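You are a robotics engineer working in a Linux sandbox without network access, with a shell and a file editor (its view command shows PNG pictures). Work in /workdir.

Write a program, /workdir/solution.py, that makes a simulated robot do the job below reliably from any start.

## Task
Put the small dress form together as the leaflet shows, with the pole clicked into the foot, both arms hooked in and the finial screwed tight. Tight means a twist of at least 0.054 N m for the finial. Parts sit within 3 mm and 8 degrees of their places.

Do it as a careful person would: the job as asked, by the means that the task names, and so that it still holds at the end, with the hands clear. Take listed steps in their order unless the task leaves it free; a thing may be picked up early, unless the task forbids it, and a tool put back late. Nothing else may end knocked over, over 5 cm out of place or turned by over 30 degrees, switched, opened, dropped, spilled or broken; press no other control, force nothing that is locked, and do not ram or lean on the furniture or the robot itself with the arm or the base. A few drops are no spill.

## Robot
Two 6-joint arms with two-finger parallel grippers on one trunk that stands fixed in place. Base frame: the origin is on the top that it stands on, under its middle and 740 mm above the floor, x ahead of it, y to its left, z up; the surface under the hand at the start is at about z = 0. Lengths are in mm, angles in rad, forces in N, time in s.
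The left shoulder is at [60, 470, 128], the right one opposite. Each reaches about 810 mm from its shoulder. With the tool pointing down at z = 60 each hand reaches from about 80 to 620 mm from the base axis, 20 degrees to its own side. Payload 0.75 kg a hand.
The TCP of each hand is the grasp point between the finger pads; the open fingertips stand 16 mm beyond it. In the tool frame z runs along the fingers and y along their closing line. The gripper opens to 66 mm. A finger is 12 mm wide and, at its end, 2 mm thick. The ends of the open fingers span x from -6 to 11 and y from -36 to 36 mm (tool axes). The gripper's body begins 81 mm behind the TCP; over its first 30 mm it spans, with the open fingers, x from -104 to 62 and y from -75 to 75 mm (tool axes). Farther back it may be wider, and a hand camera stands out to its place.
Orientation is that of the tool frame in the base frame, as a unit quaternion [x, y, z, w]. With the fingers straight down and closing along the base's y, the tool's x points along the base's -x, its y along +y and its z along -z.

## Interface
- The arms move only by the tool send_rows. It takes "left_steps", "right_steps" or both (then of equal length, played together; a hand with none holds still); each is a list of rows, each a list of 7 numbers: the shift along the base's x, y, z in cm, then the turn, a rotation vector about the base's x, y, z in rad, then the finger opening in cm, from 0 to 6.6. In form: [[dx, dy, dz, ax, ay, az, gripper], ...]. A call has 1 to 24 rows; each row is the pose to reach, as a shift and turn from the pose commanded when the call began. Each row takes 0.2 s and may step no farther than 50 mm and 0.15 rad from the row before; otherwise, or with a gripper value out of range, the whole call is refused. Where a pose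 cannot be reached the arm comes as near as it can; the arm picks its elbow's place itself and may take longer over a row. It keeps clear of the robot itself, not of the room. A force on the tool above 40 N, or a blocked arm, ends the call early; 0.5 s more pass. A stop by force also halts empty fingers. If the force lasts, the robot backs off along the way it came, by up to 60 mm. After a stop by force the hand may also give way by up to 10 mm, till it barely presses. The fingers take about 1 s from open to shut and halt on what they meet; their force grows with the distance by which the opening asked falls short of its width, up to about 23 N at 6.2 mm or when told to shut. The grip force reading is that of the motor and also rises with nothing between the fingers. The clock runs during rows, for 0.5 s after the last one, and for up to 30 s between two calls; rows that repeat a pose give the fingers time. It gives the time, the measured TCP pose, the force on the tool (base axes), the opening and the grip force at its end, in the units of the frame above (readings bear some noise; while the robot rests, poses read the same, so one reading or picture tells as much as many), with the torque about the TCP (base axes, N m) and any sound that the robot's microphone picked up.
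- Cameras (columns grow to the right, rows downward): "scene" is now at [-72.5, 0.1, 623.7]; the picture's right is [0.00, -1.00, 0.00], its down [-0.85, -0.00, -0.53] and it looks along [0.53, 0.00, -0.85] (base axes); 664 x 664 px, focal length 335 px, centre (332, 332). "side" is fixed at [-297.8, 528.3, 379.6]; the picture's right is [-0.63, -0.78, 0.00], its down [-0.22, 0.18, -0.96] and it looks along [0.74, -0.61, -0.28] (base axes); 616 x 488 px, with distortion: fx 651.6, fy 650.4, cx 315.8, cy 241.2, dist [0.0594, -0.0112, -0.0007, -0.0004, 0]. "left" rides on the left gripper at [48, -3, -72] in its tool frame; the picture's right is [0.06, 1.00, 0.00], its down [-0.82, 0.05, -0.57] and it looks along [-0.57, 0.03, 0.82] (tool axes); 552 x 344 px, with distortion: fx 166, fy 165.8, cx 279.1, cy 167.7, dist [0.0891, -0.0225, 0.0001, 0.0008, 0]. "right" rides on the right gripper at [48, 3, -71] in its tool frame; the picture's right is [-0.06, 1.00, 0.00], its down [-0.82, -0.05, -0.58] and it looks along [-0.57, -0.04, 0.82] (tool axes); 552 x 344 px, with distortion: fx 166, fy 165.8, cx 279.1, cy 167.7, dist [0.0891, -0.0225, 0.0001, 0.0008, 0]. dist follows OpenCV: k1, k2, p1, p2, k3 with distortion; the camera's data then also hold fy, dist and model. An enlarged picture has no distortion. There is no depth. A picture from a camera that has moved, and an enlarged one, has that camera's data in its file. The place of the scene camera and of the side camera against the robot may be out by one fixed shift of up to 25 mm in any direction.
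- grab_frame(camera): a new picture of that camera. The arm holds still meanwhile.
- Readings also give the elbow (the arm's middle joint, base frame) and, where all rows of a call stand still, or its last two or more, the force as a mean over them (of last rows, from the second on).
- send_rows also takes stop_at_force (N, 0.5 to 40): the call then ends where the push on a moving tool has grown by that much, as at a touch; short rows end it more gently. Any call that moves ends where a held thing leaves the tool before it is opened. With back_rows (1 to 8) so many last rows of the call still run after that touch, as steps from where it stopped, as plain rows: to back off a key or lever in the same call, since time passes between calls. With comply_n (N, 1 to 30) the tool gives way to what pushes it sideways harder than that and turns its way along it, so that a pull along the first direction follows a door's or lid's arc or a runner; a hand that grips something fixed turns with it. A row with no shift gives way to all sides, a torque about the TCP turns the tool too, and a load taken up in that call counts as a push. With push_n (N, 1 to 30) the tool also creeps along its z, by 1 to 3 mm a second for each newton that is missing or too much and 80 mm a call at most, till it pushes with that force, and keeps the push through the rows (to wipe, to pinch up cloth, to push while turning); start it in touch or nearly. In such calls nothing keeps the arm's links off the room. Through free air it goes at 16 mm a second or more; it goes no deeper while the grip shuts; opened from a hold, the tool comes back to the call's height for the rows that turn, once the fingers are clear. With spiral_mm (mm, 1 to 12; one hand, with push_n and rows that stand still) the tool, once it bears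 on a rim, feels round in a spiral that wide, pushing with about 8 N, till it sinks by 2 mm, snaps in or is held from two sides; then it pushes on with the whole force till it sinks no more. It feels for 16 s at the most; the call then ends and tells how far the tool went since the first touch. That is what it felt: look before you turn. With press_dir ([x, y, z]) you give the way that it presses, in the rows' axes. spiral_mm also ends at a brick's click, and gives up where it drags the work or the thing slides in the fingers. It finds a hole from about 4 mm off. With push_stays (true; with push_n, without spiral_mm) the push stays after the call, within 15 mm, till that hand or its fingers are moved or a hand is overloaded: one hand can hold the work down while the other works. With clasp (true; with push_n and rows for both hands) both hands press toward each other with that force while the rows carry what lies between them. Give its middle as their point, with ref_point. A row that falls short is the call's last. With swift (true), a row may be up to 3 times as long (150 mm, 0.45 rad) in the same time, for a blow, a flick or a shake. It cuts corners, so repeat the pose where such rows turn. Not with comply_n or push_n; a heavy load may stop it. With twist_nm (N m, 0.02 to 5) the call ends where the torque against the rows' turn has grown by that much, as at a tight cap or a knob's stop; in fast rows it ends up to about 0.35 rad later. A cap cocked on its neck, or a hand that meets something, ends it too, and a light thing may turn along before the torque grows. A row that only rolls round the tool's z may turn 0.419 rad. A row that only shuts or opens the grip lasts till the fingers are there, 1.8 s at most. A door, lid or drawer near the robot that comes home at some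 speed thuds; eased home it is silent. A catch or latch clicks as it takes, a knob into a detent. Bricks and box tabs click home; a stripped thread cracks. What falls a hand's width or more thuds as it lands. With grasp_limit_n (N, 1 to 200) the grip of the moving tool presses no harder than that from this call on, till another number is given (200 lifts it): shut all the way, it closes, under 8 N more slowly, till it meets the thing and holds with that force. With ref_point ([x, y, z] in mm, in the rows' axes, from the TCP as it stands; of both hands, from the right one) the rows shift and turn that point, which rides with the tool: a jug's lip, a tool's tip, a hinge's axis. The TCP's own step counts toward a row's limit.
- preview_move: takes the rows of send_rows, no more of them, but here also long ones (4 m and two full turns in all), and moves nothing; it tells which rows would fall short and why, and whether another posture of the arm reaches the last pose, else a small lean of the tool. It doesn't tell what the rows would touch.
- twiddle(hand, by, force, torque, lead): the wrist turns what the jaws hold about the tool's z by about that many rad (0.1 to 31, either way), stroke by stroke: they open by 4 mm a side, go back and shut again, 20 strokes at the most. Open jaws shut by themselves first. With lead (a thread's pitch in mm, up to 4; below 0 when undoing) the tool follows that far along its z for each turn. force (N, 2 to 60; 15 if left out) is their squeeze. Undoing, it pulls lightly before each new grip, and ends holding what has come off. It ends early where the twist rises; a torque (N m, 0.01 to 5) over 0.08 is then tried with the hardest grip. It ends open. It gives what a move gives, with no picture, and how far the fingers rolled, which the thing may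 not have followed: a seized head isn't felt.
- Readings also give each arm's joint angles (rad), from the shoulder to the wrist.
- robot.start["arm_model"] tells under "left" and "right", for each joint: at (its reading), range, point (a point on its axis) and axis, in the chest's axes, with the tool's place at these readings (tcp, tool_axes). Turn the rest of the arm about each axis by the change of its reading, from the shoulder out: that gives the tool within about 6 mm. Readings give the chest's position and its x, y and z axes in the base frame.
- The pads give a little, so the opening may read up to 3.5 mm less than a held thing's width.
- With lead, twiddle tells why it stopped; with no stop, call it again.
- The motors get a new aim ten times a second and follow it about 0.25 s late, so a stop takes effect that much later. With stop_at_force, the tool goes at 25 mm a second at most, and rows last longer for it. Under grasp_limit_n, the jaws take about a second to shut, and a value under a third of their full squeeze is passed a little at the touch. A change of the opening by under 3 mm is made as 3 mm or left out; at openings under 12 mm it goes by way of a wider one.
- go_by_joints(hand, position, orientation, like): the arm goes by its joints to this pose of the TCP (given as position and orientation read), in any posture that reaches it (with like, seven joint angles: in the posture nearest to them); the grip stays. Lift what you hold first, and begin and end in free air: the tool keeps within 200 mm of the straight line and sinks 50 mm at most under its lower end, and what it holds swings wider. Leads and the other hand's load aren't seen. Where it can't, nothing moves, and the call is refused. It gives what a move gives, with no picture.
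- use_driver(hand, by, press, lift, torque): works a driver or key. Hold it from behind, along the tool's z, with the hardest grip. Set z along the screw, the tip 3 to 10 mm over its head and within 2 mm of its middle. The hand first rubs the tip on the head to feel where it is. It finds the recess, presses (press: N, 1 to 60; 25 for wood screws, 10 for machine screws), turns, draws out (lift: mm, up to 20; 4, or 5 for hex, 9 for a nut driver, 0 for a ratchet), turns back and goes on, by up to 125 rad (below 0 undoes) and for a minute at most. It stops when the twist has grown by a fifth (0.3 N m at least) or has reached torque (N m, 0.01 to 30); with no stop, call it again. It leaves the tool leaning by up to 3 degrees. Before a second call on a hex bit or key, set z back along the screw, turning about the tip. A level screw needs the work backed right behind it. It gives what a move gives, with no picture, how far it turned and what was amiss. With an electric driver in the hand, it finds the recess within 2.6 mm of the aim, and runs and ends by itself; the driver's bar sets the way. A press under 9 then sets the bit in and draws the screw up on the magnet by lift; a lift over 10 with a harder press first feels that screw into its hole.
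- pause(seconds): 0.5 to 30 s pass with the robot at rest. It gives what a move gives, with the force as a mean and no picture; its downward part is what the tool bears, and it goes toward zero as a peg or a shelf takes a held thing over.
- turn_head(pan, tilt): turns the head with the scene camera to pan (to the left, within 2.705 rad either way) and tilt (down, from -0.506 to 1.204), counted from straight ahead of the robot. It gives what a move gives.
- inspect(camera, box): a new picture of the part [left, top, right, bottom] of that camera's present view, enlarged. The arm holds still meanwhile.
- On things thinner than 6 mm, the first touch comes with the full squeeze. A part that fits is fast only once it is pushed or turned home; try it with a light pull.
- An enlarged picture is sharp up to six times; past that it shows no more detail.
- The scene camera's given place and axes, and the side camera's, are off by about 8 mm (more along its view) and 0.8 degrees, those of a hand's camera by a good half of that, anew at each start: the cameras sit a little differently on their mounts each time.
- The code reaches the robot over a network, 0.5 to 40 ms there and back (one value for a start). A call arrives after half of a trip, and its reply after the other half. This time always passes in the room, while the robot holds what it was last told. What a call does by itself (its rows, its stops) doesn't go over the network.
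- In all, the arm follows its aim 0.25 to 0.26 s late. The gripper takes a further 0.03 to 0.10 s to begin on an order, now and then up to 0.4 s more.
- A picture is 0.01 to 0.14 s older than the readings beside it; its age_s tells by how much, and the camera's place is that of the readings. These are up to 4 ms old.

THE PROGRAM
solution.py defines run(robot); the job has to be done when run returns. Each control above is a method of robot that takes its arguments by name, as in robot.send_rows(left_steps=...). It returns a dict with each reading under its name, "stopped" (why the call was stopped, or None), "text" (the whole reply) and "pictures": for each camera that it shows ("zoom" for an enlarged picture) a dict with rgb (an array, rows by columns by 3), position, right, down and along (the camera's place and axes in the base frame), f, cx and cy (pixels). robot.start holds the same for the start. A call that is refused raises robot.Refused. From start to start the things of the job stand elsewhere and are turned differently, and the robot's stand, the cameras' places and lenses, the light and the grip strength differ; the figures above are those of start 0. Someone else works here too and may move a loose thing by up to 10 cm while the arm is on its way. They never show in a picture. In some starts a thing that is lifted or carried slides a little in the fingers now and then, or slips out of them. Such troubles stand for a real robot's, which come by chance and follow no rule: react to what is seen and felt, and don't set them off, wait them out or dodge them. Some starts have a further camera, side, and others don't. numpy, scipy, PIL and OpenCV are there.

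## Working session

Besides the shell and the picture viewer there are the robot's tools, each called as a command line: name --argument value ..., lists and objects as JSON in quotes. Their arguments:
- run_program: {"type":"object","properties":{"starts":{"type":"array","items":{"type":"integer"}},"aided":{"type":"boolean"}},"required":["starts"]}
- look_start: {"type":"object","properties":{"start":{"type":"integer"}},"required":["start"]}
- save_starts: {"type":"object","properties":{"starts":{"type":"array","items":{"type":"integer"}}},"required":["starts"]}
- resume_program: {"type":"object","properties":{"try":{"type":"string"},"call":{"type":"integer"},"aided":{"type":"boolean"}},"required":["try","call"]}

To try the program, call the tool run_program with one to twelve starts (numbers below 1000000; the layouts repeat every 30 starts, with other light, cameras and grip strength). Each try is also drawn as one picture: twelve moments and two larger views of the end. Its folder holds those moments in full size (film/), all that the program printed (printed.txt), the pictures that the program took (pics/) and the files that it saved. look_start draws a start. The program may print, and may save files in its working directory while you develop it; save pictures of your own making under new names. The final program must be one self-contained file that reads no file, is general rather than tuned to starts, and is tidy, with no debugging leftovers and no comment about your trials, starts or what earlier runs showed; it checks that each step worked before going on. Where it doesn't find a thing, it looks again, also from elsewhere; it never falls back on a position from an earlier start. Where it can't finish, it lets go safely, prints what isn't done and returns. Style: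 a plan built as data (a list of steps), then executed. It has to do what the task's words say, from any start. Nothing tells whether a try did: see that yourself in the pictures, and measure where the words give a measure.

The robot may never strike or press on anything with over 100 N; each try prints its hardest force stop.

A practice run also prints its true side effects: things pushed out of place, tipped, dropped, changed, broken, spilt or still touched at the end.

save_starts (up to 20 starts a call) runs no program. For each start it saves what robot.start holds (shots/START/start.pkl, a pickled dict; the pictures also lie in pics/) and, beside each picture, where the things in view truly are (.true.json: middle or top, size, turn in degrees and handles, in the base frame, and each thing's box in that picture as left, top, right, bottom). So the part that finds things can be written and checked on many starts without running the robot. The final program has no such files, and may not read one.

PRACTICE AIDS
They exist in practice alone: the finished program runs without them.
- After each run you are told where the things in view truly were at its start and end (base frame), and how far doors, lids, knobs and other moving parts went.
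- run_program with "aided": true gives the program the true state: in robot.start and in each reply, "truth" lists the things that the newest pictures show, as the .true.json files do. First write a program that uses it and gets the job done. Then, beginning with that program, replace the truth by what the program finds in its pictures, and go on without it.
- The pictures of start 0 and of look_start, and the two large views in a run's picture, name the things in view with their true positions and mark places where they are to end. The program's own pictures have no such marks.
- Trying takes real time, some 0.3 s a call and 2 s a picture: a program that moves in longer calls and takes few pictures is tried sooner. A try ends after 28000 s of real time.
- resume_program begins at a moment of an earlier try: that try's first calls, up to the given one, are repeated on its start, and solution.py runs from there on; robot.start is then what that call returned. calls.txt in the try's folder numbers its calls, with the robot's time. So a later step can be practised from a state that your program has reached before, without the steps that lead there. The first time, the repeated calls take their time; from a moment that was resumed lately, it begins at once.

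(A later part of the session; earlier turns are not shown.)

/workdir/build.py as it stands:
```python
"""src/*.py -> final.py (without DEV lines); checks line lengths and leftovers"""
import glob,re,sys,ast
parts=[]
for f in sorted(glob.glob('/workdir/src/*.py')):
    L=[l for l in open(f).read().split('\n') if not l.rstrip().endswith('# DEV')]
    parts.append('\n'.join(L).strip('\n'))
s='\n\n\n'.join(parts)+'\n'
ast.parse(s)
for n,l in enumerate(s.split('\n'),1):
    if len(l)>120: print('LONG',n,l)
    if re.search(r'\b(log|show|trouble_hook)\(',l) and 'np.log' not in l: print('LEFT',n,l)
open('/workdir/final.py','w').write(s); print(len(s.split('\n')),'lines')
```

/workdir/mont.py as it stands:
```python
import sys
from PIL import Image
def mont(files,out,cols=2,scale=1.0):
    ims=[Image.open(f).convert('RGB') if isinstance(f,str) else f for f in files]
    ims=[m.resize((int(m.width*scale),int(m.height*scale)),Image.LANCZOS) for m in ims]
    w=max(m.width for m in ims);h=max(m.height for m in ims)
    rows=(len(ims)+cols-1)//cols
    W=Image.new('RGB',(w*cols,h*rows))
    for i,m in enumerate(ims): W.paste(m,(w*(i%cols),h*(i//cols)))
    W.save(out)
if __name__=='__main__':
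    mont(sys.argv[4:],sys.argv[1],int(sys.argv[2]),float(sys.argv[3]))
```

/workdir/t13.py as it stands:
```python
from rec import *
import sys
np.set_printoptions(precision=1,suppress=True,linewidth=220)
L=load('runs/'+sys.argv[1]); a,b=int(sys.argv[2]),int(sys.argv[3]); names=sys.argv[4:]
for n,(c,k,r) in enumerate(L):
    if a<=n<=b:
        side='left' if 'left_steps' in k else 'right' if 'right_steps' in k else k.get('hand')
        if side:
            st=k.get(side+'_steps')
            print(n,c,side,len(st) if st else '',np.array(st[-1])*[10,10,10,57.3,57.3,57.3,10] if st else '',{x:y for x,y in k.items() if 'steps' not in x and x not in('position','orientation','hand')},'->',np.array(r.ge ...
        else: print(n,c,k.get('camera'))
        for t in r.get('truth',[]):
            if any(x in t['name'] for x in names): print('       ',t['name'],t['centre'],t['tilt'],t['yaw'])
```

```bash
cd /workdir
cat > ov.sh <<'E'
#!/bin/bash
# overview of troubles in a run: ov.sh 031
for d in runs/$1_start*; do echo "## $d"; sed 's/\[f[0-9]*\]//g' $d/printed.txt | grep -E "^(plan|STRAY|STOPPED|HEARD|GAVE|DONE|twist|Traceback|CHECK|[a-z ]+: )" | cut -c1-${2:-170} | awk '{ if ($1=="plan") { gsub(/\[[-0-9., ]*\]\)/,")"); gsub(/[\x27]/,""); printf "%s | ", substr($0,6); p=1 } else { if (p) printf "\n"; p=0; print "   "$0 } }'; done
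E
chmod +x ov.sh; ./ov.sh 031
```

```text
## runs/031_start11
   CHECK ['second arm [-1.3  0.1  1.9] yaw 0 tilt 88/88']
pole [(left, goal, 9, )] | pole [(left, goal, 9, )] | 
   set the pole into the foot: the pole has slid in the fingers
pole [(left, goal, 9, )] | 
   set the pole into the foot: the pole does not sit right
pole [(left, goal, 9, )] | 
   set the pole into the foot: the pole is not where it was
   STRAY pole
   set the pole into the foot: the pole is not to be found
   set the pole into the foot: the pole is not to be found
pole [(left, goal, 9, )] | 
   set the pole into the foot: the pole is not where it was
   GAVE UP set the pole into the foot
## runs/031_start12
   CHECK ['second arm [-1.3  0.2  1.8] yaw 0 tilt 88/88', 'hip [-0.5 -0.9  1.3] yaw 0 tilt 0/0', 'neck [-0.3 -0.5  1.3] yaw -5 tilt 34/34']
pole [(left, goal, 9, )] | pole [(left, goal, 9, )] | 
   set the pole into the foot: the pole has slid in the fingers
pole [(left, goal, 9, )] | 
   HEARD snap
wooden stem [(right, goal, 32, )] | hip block [(left, goal, 58, )] | waist block [(right, goal, 54, )] | chest block [(right, goal, 56, )] | shoulder block [(left, goal, 56, )] | 
   slide on the shoulder block: the shoulder block has slid in the fingers
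shoulder block [(left, goal, 45, )] | padded arm [(left, air, 43, ), (right, goal, 16, )] | padded arm [(right, air, 43, ), (left, goal, 15, )] | neck block [(left, goal, 31, )] | neck plate [(left, goal, 27, )] | finial [(right, goal, 27, )] | 
   twist 13 0.13
   DONE 922 1592
## runs/031_start2
   CHECK ['second arm [-1.6  0.3  2.1] yaw 0 tilt 89/88']
pole [(left, goal, 9, )] | 
   HEARD snap
wooden stem [(right, goal, 32, )] | hip block [(left, goal, 58, )] | waist block [(right, goal, 54, )] | chest block [(right, goal, 56, )] | shoulder block [(left, goal, 56, )] | 
   slide on the shoulder block: the shoulder block has slid in the fingers
shoulder block [(left, goal, 46, )] | padded arm [(left, air, 43, ), (right, goal, 15, )] | padded arm [(right, air, 43, ), (left, goal, 15, )] | neck block [(right, goal, 31, )] | neck plate [(left, goal, 27, )] | finial [(right, goal, 27, )] | 
   twist 13 0.03
   twist 13 0.14
   DONE 1035 1726
## runs/031_start21
   CHECK ['second arm [-1.   0.1  1.6] yaw 0 tilt 88/88']
pole [(left, goal, 9, )] | 
   click the pole home: the pole did not click
   HEARD snap
wooden stem [(right, goal, 32, )] | hip block [(left, goal, 58, )] | waist block [(right, lying, 54, )] | waist block [(left, goal, 54, )] | chest block [(right, goal, 56, )] | shoulder block [(left, goal, 56, )] | padded arm [(left, lying, 43, )] | padded arm [(right, air, 18, ), (left, goal, 19, )] | padded arm [(left, air, 43, ), (right, goal, 15, )] | neck block [(left, goal, 31, )] | neck plate [(right, goal, 27, )] | finial [(left, goal, 27, )] | 
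   twist 13 0.12
   DONE 1036 1752
## runs/031_start4
   CHECK ['second arm [-1.7  0.3  2.1] yaw 0 tilt 89/88']
pole [(left, goal, 9, )] | 
   HEARD snap
wooden stem [(right, goal, 32, )] | hip block [(left, goal, 58, )] | waist block [(right, goal, 54, )] | chest block [(right, goal, 56, )] | shoulder block [(left, goal, 56, )] | padded arm [(left, air, 43, ), (right, goal, 16, )] | padded arm [(right, air, 43, ), (left, goal, 15, )] | neck block [(left, goal, 31, )] | neck plate [(right, goal, 27, )] | finial [(left, goal, 27, )] | 
   twist 13 0.04
   twist 13 0.16
   DONE 968 1597
## runs/031_start5
   CHECK ['second arm [-1.3  0.2  1.7] yaw 0 tilt 88/88']
pole [(left, goal, 9, )] | pole [(left, goal, 9, )] | 
   set the pole into the foot: the pole is not in the hand as it was
   STRAY wooden stem
pole [(left, goal, 9, )] | 
   HEARD snap
wooden stem [(right, goal, 32, )] | 
   slide on the stem: the wooden stem has slid in the fingers
wooden stem [(right, goal, 32, )] | hip block [(left, goal, 58, )] | 
   slide on the hip block: the hip block has slid in the fingers
hip block [(left, goal, 55, )] | waist block [(right, goal, 54, )] | chest block [(right, goal, 56, )] | shoulder block [(left, goal, 56, )] | 
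   slide on the shoulder block: the shoulder block does not go in
shoulder block [(left, goal, 47, )] | 
   HEARD thud
   STOPPED left stopped in row 18 (left hand): the held thing left the tool; the commanded pose is now the measured one [1.1, -2.5, 3.8] thud
   slide on the shoulder block: the left arm was stopped on its way: stopped in row 18 (left hand): the held thing left the tool; the commanded pose is now the measured one
   slide on the shoulder block: no grip brings the shoulder block to its place
   slide on the shoulder block: no grip brings the shoulder block to its place
   slide on the shoulder block: no grip brings the shoulder block to its place
   slide on the shoulder block: no grip brings the shoulder block to its place
   GAVE UP slide on the shoulder block
## runs/031_start7
   CHECK ['second arm [-1.1  0.1  1.5] yaw 0 tilt 88/88']
pole [(left, goal, 9, )] | 
   HEARD snap
wooden stem [(right, goal, 32, )] | hip block [(left, goal, 58, )] | waist block [(right, goal, 54, )] | chest block [(right, goal, 56, )] | shoulder block [(left, goal, 56, )] | padded arm [(left, air, 43, ), (right, goal, 15, )] | padded arm [(right, air, 43, ), (left, goal, 15, )] | neck block [(left, goal, 31, )] | neck plate [(right, goal, 27, )] | finial [(right, goal, 27, )] | 
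   twist 13 0.14
   DONE 861 1532
## runs/031_start8
   CHECK ['neck [-0.1  0.2  0.1] yaw -90 tilt 1/0']
pole [(left, goal, 9, )] | 
   HEARD snap
wooden stem [(right, goal, 32, )] | hip block [(left, goal, 58, )] | waist block [(right, goal, 54, )] | chest block [(right, goal, 56, )] | shoulder block [(left, goal, 56, )] | padded arm [(left, air, 43, ), (right, goal, 16, )] | 
   hook in the first arm: the padded arm does not go in
   hook in the first arm: no grip brings the padded arm to its place
   hook in the first arm: no grip brings the padded arm to its place
   hook in the first arm: no grip brings the padded arm to its place
   hook in the first arm: no grip brings the padded arm to its place
   hook in the first arm: no grip brings the padded arm to its place
   GAVE UP hook in the first arm
```

```bash
cd /workdir && sed 's/\[f\([0-9]*\)\]/<\1>/g' runs/031_start11/printed.txt | awk '/===== 4/{p=1} p' | cut -c1-260 | head -90
```

```text
===== 4 set the pole into the foot call 81 cpu 52 real 274
plan pole [('left', 'goal', 9, [0.82, 0.01, -0.57])]
spot pole 0.88 [0.6, 0.1, 0.4, 0.1, -0.2, 0.0] [2.4, -0.4, 2.2]
<1>spot pole 0.87 [1.1, 0.3, -0.1, 0.1, -0.3, 0.0] [1.7, -0.2, 0.0]
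<2>take pole opening 8.2 9.0
regard pole 0.88 [1.0, -4.2, -78.0, -1.6, 0.5, 0.0] [-1.0, 2.8, -0.0]
<3>regard pole 0.69 [17.7, 0.4, 3.5, 0.7, -8.8, -0.2] [-2.5, 3.9, -0.3]
<4>plan pole [('left', 'goal', 9, [0.73, 0.02, -0.69])]
regard pole 0.86 [-5.0, 2.4, 0.2, -0.3, 2.4, -0.0] [-2.0, 1.0, 0.1]
regard foot 0.98 [-0.1, 0.1, -0.0, 0.1, 0.0, 0.1] [-2.0, 1.0, 0.1]
<5>line up 0 [5.7, -2.4, -12.3] 1.73
regard pole 0.81 [-3.3, 0.6, 0.1, -0.1, 1.5, -0.0] [-1.4, 0.2, 0.0]
regard foot 0.99 [-0.1, 0.0, -0.0, 0.0, 0.0, 0.4] [-1.4, 0.2, 0.0]
<6>line up 1 [1.5, -0.8, -4.5] 0.41
regard pole 0.82 [-2.0, 0.1, 0.0, -0.1, 1.0, -0.0] [-0.8, 0.0, 0.0]
regard foot 1.0 [0.0, -0.2, 0.0, -0.0, 0.0, 0.1] [-0.8, 0.0, 0.0]
<7>line up 2 [2.1, 0.2, 0.1] 0.43
regard pole 0.84 [-1.8, -0.1, 0.0, -0.1, 1.0, -0.0] [-0.7, -0.0, 0.0]
regard foot 1.0 [0.0, -0.0, 0.0, -0.0, 0.0, 0.0] [-0.7, -0.0, 0.0]
<8>line up 3 [1.4, 0.0, -0.8] 0.26
set the pole into the foot: the pole has slid in the fingers
TROUBLE in set the pole into the foot call 129
[('wooden s', [-110, -125, 24], 0, -90), ('hip bloc', [-145, 281, 28], 0, 133), ('waist bl', [61, -161, 23], 0, 0), ('chest bl', [-27, -267, 26], 0, 35), ('shoulder', [96, 217, 23], 0, 170), ('neck blo', [-138, 99, 20], 0, -161), ('neck pla', [21, 100, 14], 0,
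STATE t129 call 129
regard pole 0.83 [-1.2, -0.1, -0.0, 0.1, -0.1, -0.0] [-0.5, -0.0, -0.0]
<9>board [0.0, -0.0, 0.0, 0.0, 0.0, -0.0]
form 0 0.9 [0.1, 0.1, -0.0, -0.0, -0.1, -1.0]
plan pole [('left', 'goal', 9, [0.79, 0.02, -0.61])]
regard pole 0.87 [-0.8, 0.7, 0.0, 0.3, 0.9, -0.0] [-0.3, 0.3, 0.0]
regard foot 0.94 [-0.4, 0.2, -0.0, 0.0, -0.0, -0.3] [-0.3, 0.3, 0.0]
<10>line up 0 [0.3, 0.2, -11.5] 0.4
regard pole 0.86 [-0.9, 0.2, 0.0, -0.0, 0.5, -0.0] [-0.4, 0.1, 0.0]
regard foot 1.0 [-0.0, 0.0, 0.0, 0.0, -0.0, 0.0] [-0.4, 0.1, 0.0]
<11>line up 1 [1.1, -0.4, 0.7] 0.18
regard pole 0.9 [-0.4, 0.1, 0.0, 0.0, 0.2, -0.0] [-0.2, 0.0, 0.0]
regard foot 1.0 [0.0, -0.0, 0.0, 0.0, -0.0, 0.1] [-0.2, 0.0, 0.0]
<12>sink 23 [-0.6, 0.7, 23.3, -0.1, 0.2, 0.2] [-0.8, 17.0, -3.9]
sink -1 [0.7, 0.3, -0.2, -0.2, -0.1, 0.0] [0.7, -3.9, 5.9]
regard pole 0.83 [-1.6, -0.2, -0.0, 0.1, -0.5, -0.0] [-0.6, -0.1, -0.0]
<13>press 8 {'comply_n': 2} None None [0.2, -3.8, 5.1] [-2.8, 2.1, 140.5]
sits pole 0.26 [-0.2, 0.2, -1.8, 0.6, -0.7, 0.0]
<14>set the pole into the foot: the pole does not sit right
TROUBLE in set the pole into the foot call 178
[('wooden s', [-110, -125, 24], 0, -90), ('hip bloc', [-145, 281, 28], 0, 133), ('waist bl', [61, -161, 23], 0, 0), ('chest bl', [-27, -267, 26], 0, 35), ('shoulder', [96, 217, 23], 0, 170), ('neck blo', [-138, 99, 20], 0, -161), ('neck pla', [21, 100, 14], 0,
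STATE t178 call 178
board [0.0, -0.0, 0.0, 0.0, 0.0, -0.0]
form 0 0.85 [0.2, -0.2, -0.1, -0.0, -0.1, 0.3]
sits pole 0.16 [0.1, 1.1, 0.1, 0.8, 0.8, 0.0]
<15>sits pole 0.15 [0.1, 0.8, 0.0, 0.7, 0.7, 0.0]
<16>standing pole 0.3 [2.9, -0.5, -0.0, 2.6, 1.7, 0.0]
standing pole 0.52 [2.2, 2.2, 0.1, 4.2, 3.8, 0.0]
standing pole 0.37 [1.2, -3.4, -0.0, 3.3, 2.0, -0.0]
standing pole 0.51 [1.5, 2.2, 0.0, 3.8, -1.9, -0.0]
standing pole 0.27 [-2.7, -1.4, 0.0, 2.6, 2.7, 0.0]
standing pole 0.52 [2.2, 2.2, 0.1, 4.2, 3.9, 0.0]
standing pole 0.28 [-1.6, -2.0, 0.0, 2.2, 2.9, -0.0]
standing pole 0.51 [1.4, 2.3, 0.0, 3.8, -2.7, -0.0]
found 2 pole 0.74 [48.2, -7.5, 46.1] 73.53
plan pole [('left', 'goal', 9, [0.01, -0.91, -0.42])]
spot pole 0.54 [-2.1, -0.6, 0.2, -4.9, -4.9, -2.6] [-0.7, 6.5, 1.0]
<17>spot pole 0.29 [-0.2, 2.3, -0.2, -0.8, 2.2, -1.9] [-0.6, -2.4, -1.0]
<18>set the pole into the foot: the pole is not where it was
TROUBLE in set the pole into the foot call 379
[('wooden s', [-110, -125, 24], 0, -90), ('hip bloc', [-145, 281, 28], 0, 133), ('waist bl', [61, -161, 23], 0, 0), ('chest bl', [-27, -267, 26], 0, 35), ('shoulder', [96, 217, 23], 0, 170), ('neck blo', [-138, 99, 20], 0, -161), ('neck pla', [21, 100, 14], 0,
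STATE t379 call 379
board [0.0, -0.0, 0.0, 0.0, 0.0, -0.0]
form 0 0.86 [-0.0, -0.0, -0.1, 0.1, -0.1, -0.5]
STRAY pole
standing pole 0.26 [-0.9, -2.0, 0.0, 3.4, -1.9, -0.0]
standing pole 0.51 [2.1, 2.5, 0.0, 3.8, -3.0, 0.0]
sits pole 0.15 [0.1, -0.0, 0.1, 0.4, 0.8, 0.0]
<19>sits pole 0.16 [0.2, -0.2, 0.2, 0.4, 1.1, 0.0]
<20>standing pole 0.28 [2.9, -0.5, -0.0, 2.6, 1.7, -0.0]
standing pole 0.51 [2.1, 2.5, 0.0, 3.8, -2.9, 0.0]
standing pole 0.32 [1.3, -3.7, -0.0, 3.2, 2.0, -0.0]
standing pole 0.51 [2.1, 2.5, 0.0, 3.8, -3.2, 0.0]
standing pole 0.29 [2.6, -1.0, 0.0, 2.5, 1.8, 0.0]
standing pole 0.52 [2.2, 2.5, 0.0, 3.8, -2.7, 0.0]
standing pole 0.29 [-1.8, -1.7, 0.0, 2.3, 3.0, -0.0]
standing pole 0.52 [2.2, 2.5, 0.0, 3.9, -2.3, 0.0]
standing pole 0.28 [2.9, -0.4, -0.0, 2.6, 1.7, 0.0]
standing pole 0.52 [2.2, 2.5, 0.0, 3.9, -2.4, 0.0]
standing pole 0.25 [-0.9, -1.9, 0.0, 3.4, -1.9, -0.0]
standing pole 0.51 [2.2, 2.5, 0.0, 3.9, -2.3, 0.0]
standing pole 0.22 [1.7, -1.7, 0.0, 2.4, 2.0, -0.0]
standing pole 0.51 [2.1, 2.5, 0.0, 3.8, -3.0, 0.0]
set the pole into the foot: the pole is not to be found
TROUBLE in set the pole into the foot call 768
[('wooden s', [-110, -125, 24], 0, -90), ('hip bloc', [-145, 281, 28], 0, 133), ('waist bl', [61, -161, 23], 0, 0), ('chest bl', [-27, -267, 26], 0, 35), ('shoulder', [96, 217, 23], 0, 170), ('neck blo', [-138, 99, 20], 0, -161), ('neck pla', [21, 100, 14], 0,
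STATE t768 call 768
```

View /workdir/runs/031_start11/film.png

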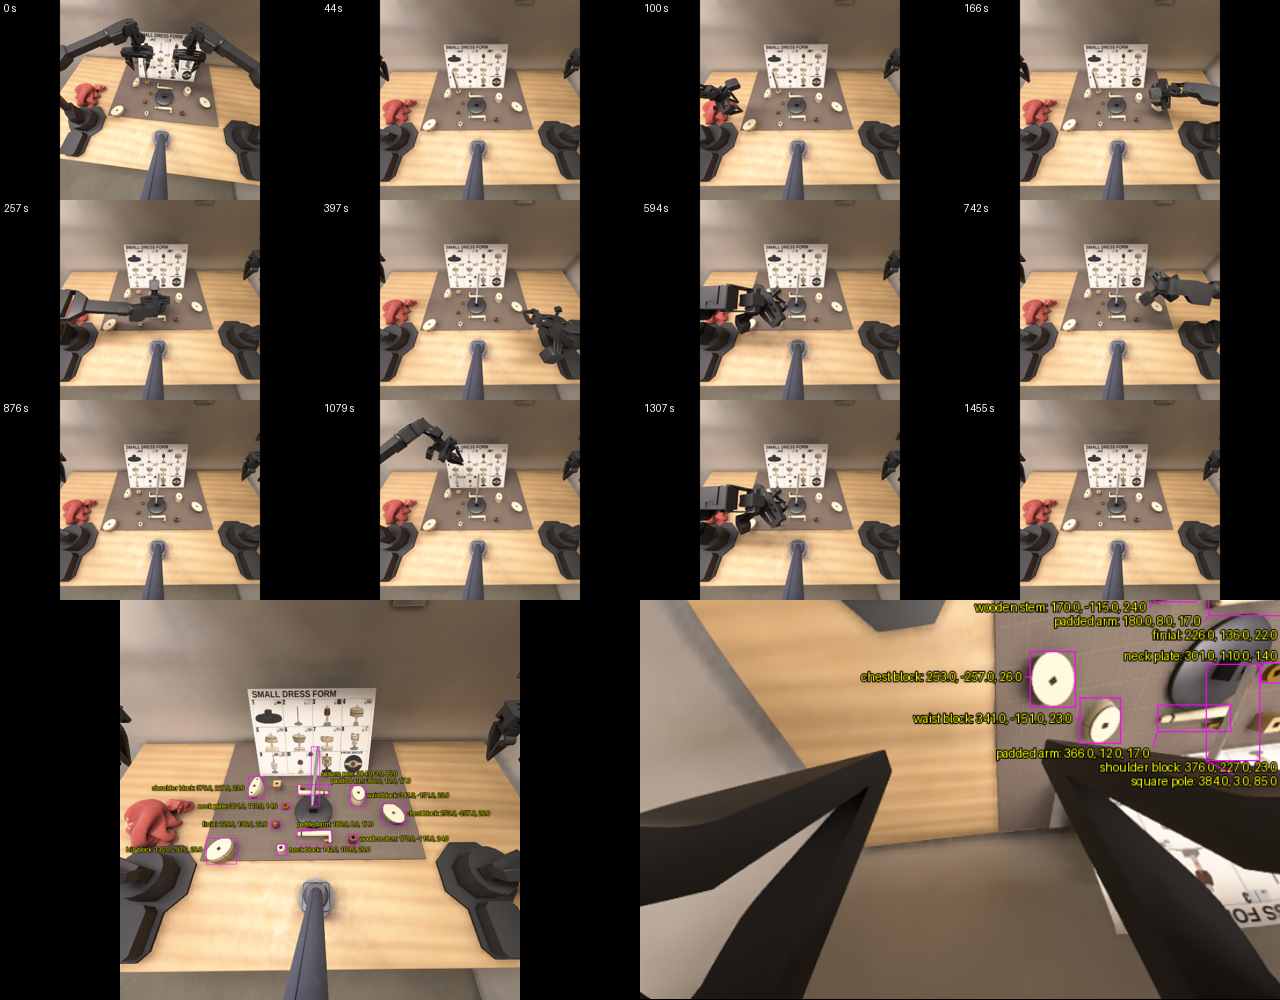

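```bash
cd /workdir && python3 t13.py 031_start11 95 178 pole | cut -c1-220 | awk '{ if ($0 ~ /square pole/) { if ($0!=last) print; last=$0 } else print }' | grep -v "inspect"
```

```text
        square pole [385.0, 145.0, 123.0] 0 -90.0
96 send_rows left 1 [-3.   3.  -4.9  0.9 -0.3  0.1 21. ] {} -> [375.1 126.   83.4] F [2.2 0.2 4.7] w 21.3 0.1  
97 send_rows left 1 [ 0.1  1.8  3.2 -0.5  0.5  0.  21. ] {} -> [373.8 127.2  81.8] F [ 2.2 -7.3  0.9] w 21.3 0.1  
98 send_rows left 2 [0. 0. 0. 0. 0. 0. 0.] {'grasp_limit_n': 200} -> [373.6 127.8  81.1] F [ 0.  -2.5  0. ] w 8.2 31.7  
        square pole [385.0, 147.0, 123.0] 1 -89.0
99 send_rows left 19 [  1.3   0.2 104.   -0.9  -1.7   0.6   0. ] {} -> [375.2 128.2 166.9] F [  1.6  -0.5 -12.2] w 8.2 32.8  
        square pole [383.0, 146.0, 205.0] 1 -90.0
102 send_rows left 15 [-0.3  4.3 72.9  0.5 -0.4  0.4  0. ] {} -> [376.  129.6 240. ] F [  1.2  -0.5 -11.3] w 8.2 32.0  
        square pole [383.0, 146.0, 276.0] 1 -90.0
105 send_rows left 14 [-106.1 -132.3  -32.2   -0.7    8.8    1.7    0. ] {} -> [270.    1.5 223.8] F [-1.8 20.7 -6.1] w 8.2 31.6  
        square pole [283.0, 17.0, 260.0] 7 -88.0
108 send_rows left 1 [ -0.6  -3.5 -10.3   1.   -2.7  -0.5   0. ] {} -> [268.9  -3.8 216.6] F [ 0.9 -5.8  4.9] w 8.2 32.0  
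        square pole [281.0, 11.0, 253.0] 4 -89.0
109 send_rows left 1 [ 1.   3.5  2.9 -0.   0.4  0.6  0. ] {} -> [269.   -1.5 215.4] F [ 0.2  3.2 -1.3] w 8.2 31.8  
        square pole [281.0, 13.0, 252.0] 4 -88.0
110 send_rows left 1 [ 0.  -4.8  2.6 -1.1  0.  -0.4  0. ] {} -> [267.9  -3.3 215.1] F [-3.1 16.3 -5.7] w 8.2 31.9  
        square pole [280.0, 12.0, 252.0] 5 -89.0
111 send_rows left 1 [ 1.2  3.7  1.2  0.5 -0.6  0.2  0. ] {} -> [269.3  -3.6 216.2] F [ -0.6 -10.4   3.6] w 8.2 32.3  
        square pole [281.0, 11.0, 253.0] 5 -89.0
112 send_rows left 1 [-1.4  0.3 -1.8  0.4 -0.1  0.   0. ] {} -> [269.8  -3.  215.8] F [ 1.5 -9.4  2.8] w 8.2 31.7  
        square pole [282.0, 12.0, 253.0] 4 -89.0
113 send_rows left 1 [-1.  -1.9  1.9 -0.4  0.4 -0.1  0. ] {} -> [269.7  -2.9 215.9] F [ 0.2  4.6 -3.8] w 8.2 32.0  
        square pole [281.0, 12.0, 253.0] 4 -89.0
116 send_rows left 1 [ -0.8  -0.2 -10.7   1.   -1.6   0.5   0. ] {} -> [268.3  -3.1 214.2] F [ 1.6 -2.9  4.5] w 8.2 32.5  
        square pole [279.0, 12.0, 251.0] 3 -88.0
117 send_rows left 1 [ 0.4 -3.2  0.8 -0.5  0.5 -0.5  0. ] {} -> [267.7  -3.6 210.9] F [-1.8 17.4 -3.6] w 8.2 32.1  
        square pole [279.0, 11.0, 248.0] 3 -88.0
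118 send_rows left 1 [ 1.1  0.6  5.5 -0.8 -0.6  0.2  0. ] {} -> [268.   -4.6 211.2] F [-1.3 13.  -3.2] w 8.2 31.7  
        square pole [279.0, 10.0, 248.0] 3 -88.0
121 send_rows left 1 [-2.   1.4 -7.4  1.4 -0.8  0.3  0. ] {} -> [268.2  -5.1 213.3] F [ 2.1 -2.8  4.3] w 8.2 31.7  
        square pole [279.0, 10.0, 250.0] 2 -88.0
122 send_rows left 1 [-0.2  0.2 -1.   0.2  0.1  0.   0. ] {} -> [267.8  -4.8 212. ] F [ 1.  -3.   4.9] w 8.2 31.6  
        square pole [278.0, 10.0, 249.0] 2 -88.0
125 send_rows left 1 [-1.2 -1.  -0.1 -0.1 -1.1 -0.2  0. ] {} -> [266.5  -5.2 211.8] F [ 1.5 -2.9  5.3] w 8.2 32.2  
        square pole [276.0, 10.0, 249.0] 1 -88.0
126 send_rows left 1 [ 1.2  0.3  3.1 -0.  -0.1 -0.1  0. ] {} -> [267.   -5.3 212.2] F [-0.8  0.5  3. ] w 8.2 31.8  
        square pole [277.0, 10.0, 249.0] 1 -88.0
127 send_rows left 1 [-1.   0.2  0.8 -0.8  0.6  0.4  0. ] {} -> [266.9  -5.3 212. ] F [ 1.5 -5.   3.2] w 8.2 32.2  
128 send_rows left 1 [-0.  -0.   0.6  0.4  0.  -0.3  0. ] {} -> [266.1  -5.1 210.6] F [ 0.7 -6.6  2.7] w 8.2 31.9  
        square pole [276.0, 10.0, 248.0] 1 -88.0
129 send_rows left 1 [ 1.2  0.   4.4 -0.7 -0.6  0.1  0. ] {} -> [266.5  -5.1 211.1] F [-0.5  7.  -2.6] w 8.2 31.8  
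130 send_rows left 2 [0. 0. 0. 0. 0. 0. 0.] {} -> [266.8  -5.3 211.6] F [ 0.6  1.8 -1.9] w 8.2 32.0  
        square pole [277.0, 10.0, 249.0] 1 -88.0
131 send_rows left 3 [-0.7  1.8 20.6 -0.8  0.1  0.1  0. ] {} -> [266.6  -4.8 218.8] F [ 0.3  4.6 -9.5] w 8.2 31.8  
        square pole [276.0, 9.0, 256.0] 1 -88.0
134 send_rows left 24 [ -0.2 378.5  80.    5.8  51.1   6.5   0. ] {} -> [271.9 371.8 320.2] F [10.  -6.9  8.6] w 8.2 32.2  
        square pole [303.0, 375.0, 346.0] 53 -85.0
135 send_rows left 6 [-41.3  26.3   7.8  -6.2   4.2  -3.6   0. ] {} -> [230.4 399.6 329.2] F [ 9.4 -5.4  8.4] w 8.2 32.5  
        square pole [264.0, 402.0, 354.0] 57 -89.0
136 grab_frame scene
        square pole [263.0, 402.0, 353.0] 57 -89.0
147 send_rows left 24 [  81.2 -351.6  -83.5    4.6  -49.2    1.6    0. ] {} -> [306.   53.2 240.6] F [-3.9 18.9 -7. ] w 8.2 31.5  
        square pole [318.0, 65.0, 277.0] 9 -84.0
148 send_rows left 5 [-37.9 -57.3 -16.8  -4.2  -5.8  -5.7   0. ] {} -> [268.9  -4.7 223.5] F [-0.9 15.6 -3.4] w 8.2 31.8  
        square pole [279.0, 10.0, 260.0] 1 -89.0
151 send_rows left 1 [ -2.7   2.9 -10.7   0.1  -0.8  -0.5   0. ] {} -> [266.   -5.3 211.8] F [ 1.1 -8.9  3.8] w 8.2 31.8  
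        square pole [276.0, 10.0, 249.0] 1 -90.0
152 send_rows left 1 [ 1.7  3.1  3.5 -0.3 -0.   0.6  0. ] {} -> [265.9  -4.7 211. ] F [ 0.6 -9.4  0.1] w 8.2 31.9  
        square pole [276.0, 10.0, 248.0] 1 -90.0
155 send_rows left 1 [-1.8 -4.  -4.7  0.5 -0.6 -0.1  0. ] {} -> [265.7  -4.9 212.9] F [0.3 3.9 0.5] w 8.2 32.0  
        square pole [276.0, 10.0, 250.0] 0 -89.0
156 send_rows left 1 [ 0.9  0.  -2.4  0.3  0.6 -0.1  0. ] {} -> [265.3  -4.7 211.6] F [-1.4  9.3 -2.1] w 8.2 31.7  
        square pole [275.0, 10.0, 249.0] 0 -90.0
157 send_rows left 1 [ 0.6  0.2  3.9 -0.6 -0.6  0.   0. ] {} -> [265.3  -5.5 212.5] F [-1.4 -3.9  2.1] w 8.2 32.0  
        square pole [275.0, 10.0, 249.0] 0 -89.0
158 send_rows left 1 [-0.   1.2 -2.7  0.7  0.4  0.1  0. ] {} -> [265.4  -5.5 212.4] F [ 0.5 -5.9  2.8] w 8.2 31.9  
        square pole [275.0, 10.0, 249.0] 0 -90.0
159 send_rows left 1 [-0.2  0.1  0.5 -0.1  0.1  0.1  0. ] {} -> [265.8  -4.2 212.2] F [ 0.1  7.  -0.7] w 8.2 31.9  
        square pole [276.0, 11.0, 249.0] 0 -89.0
160 send_rows left 1 [-0.6 -2.4  0.9 -0.3 -0.  -0.6  0. ] {} -> [265.6  -5.  212.1] F [-1.2  7.8 -0.8] w 8.2 31.8  
        square pole [276.0, 10.0, 249.0] 0 -89.0
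163 send_rows left 1 [ 0.   0.9 -7.6  0.6 -0.4  0.2  0. ] {} -> [265.7  -5.2 210.1] F [ 0.4 -3.3  6. ] w 8.2 31.9  
        square pole [276.0, 10.0, 247.0] 0 -89.0
164 send_rows left 2 [-0.4 -0.2 -3.1  0.  -0.  -0.1  0. ] {} -> [265.4  -5.  206.1] F [-0.2 -4.   5.3] w 8.2 31.9  
        square pole [276.0, 10.0, 243.0] 0 -89.0
165 send_rows left 1 [ 0.4  0.  -3.1  0.  -0.   0.   0. ] {} -> [266.   -4.9 202.7] F [ 0.4 -4.3  5.2] w 8.2 32.5  
        square pole [276.0, 11.0, 240.0] 0 -90.0
166 send_rows left 1 [-0.9 -0.8  0.4 -0.6  0.4  0.5  0. ] {} -> [265.4  -4.4 199.7] F [-0.8 17.  -3.9] w 8.2 31.5  
        square pole [275.0, 11.0, 237.0] 0 -89.0
167 send_rows left 1 [ 0.8  2.6  5.  -0.5 -0.  -0.2  0. ] {} -> [265.2  -4.  199.5] F [-0.1 -6.5  0.6] w 8.2 31.8  
168 send_rows left 4 [ -0.2  -2.2 -21.    1.   -0.2  -0.5   0. ] {} -> [265.5  -5.1 187.5] F [ 1.  -3.7  5. ] w 8.2 32.3  
        square pole [276.0, 11.0, 225.0] 0 -89.0
169 send_rows left 4 [ -0.4  -0.4 -12.3   0.    0.1  -0.1   0. ] {} -> [265.5  -4.9 175.7] F [ 0.7 -3.9  5.9] w 8.2 31.9  
        square pole [276.0, 11.0, 213.0] 0 -89.0
170 send_rows left 1 [ 0.7  1.5  9.3 -1.1 -0.   0.2  0. ] {} -> [265.5  -4.8 175.5] F [ 0.6 -8.1 -0.1] w 8.2 31.8  
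173 send_rows left 12 [0. 0. 0. 0. 0. 0. 0.] {'push_n': 8, 'press_dir': [0, 0, -1], 'comply_n': 2} -> [265.1  -3.3 145.5] F [ 0.2 -3.8  5.1] w 8.2 32.3  
        square pole [276.0, 14.0, 184.0] 1 -89.0
174 go_by_joints left   {} -> [265.1  -3.2 145.3] F [ 0.3  2.3 -2.9] w 8.2 32.3  
175 send_rows left 2 [ 0.   0.   0.   0.   0.   0.  20.2] {} -> [265.1  -3.2 145.5] F [ 1.1  2.3 -2. ] w 20.2 0.0  
        square pole [384.0, 2.0, 85.0] 76 -99.0
176 send_rows left 10 [-42.2   1.1  37.3  -1.1   0.2   0.1  20.2] {} -> [224.3  -2.8 171.2] F [ 1.8 -0.1 -8.5] w 20.2 0.0  
```

```bash
cd /workdir && python3 - <<'E'
from mont import mont
from PIL import Image
mont([Image.open('runs/031_start11/fit%03d.jpg'%k) for k in (3,4,5,12,13,14)],'m1.png',2,0.75)
E
```

```text
(no output)
```

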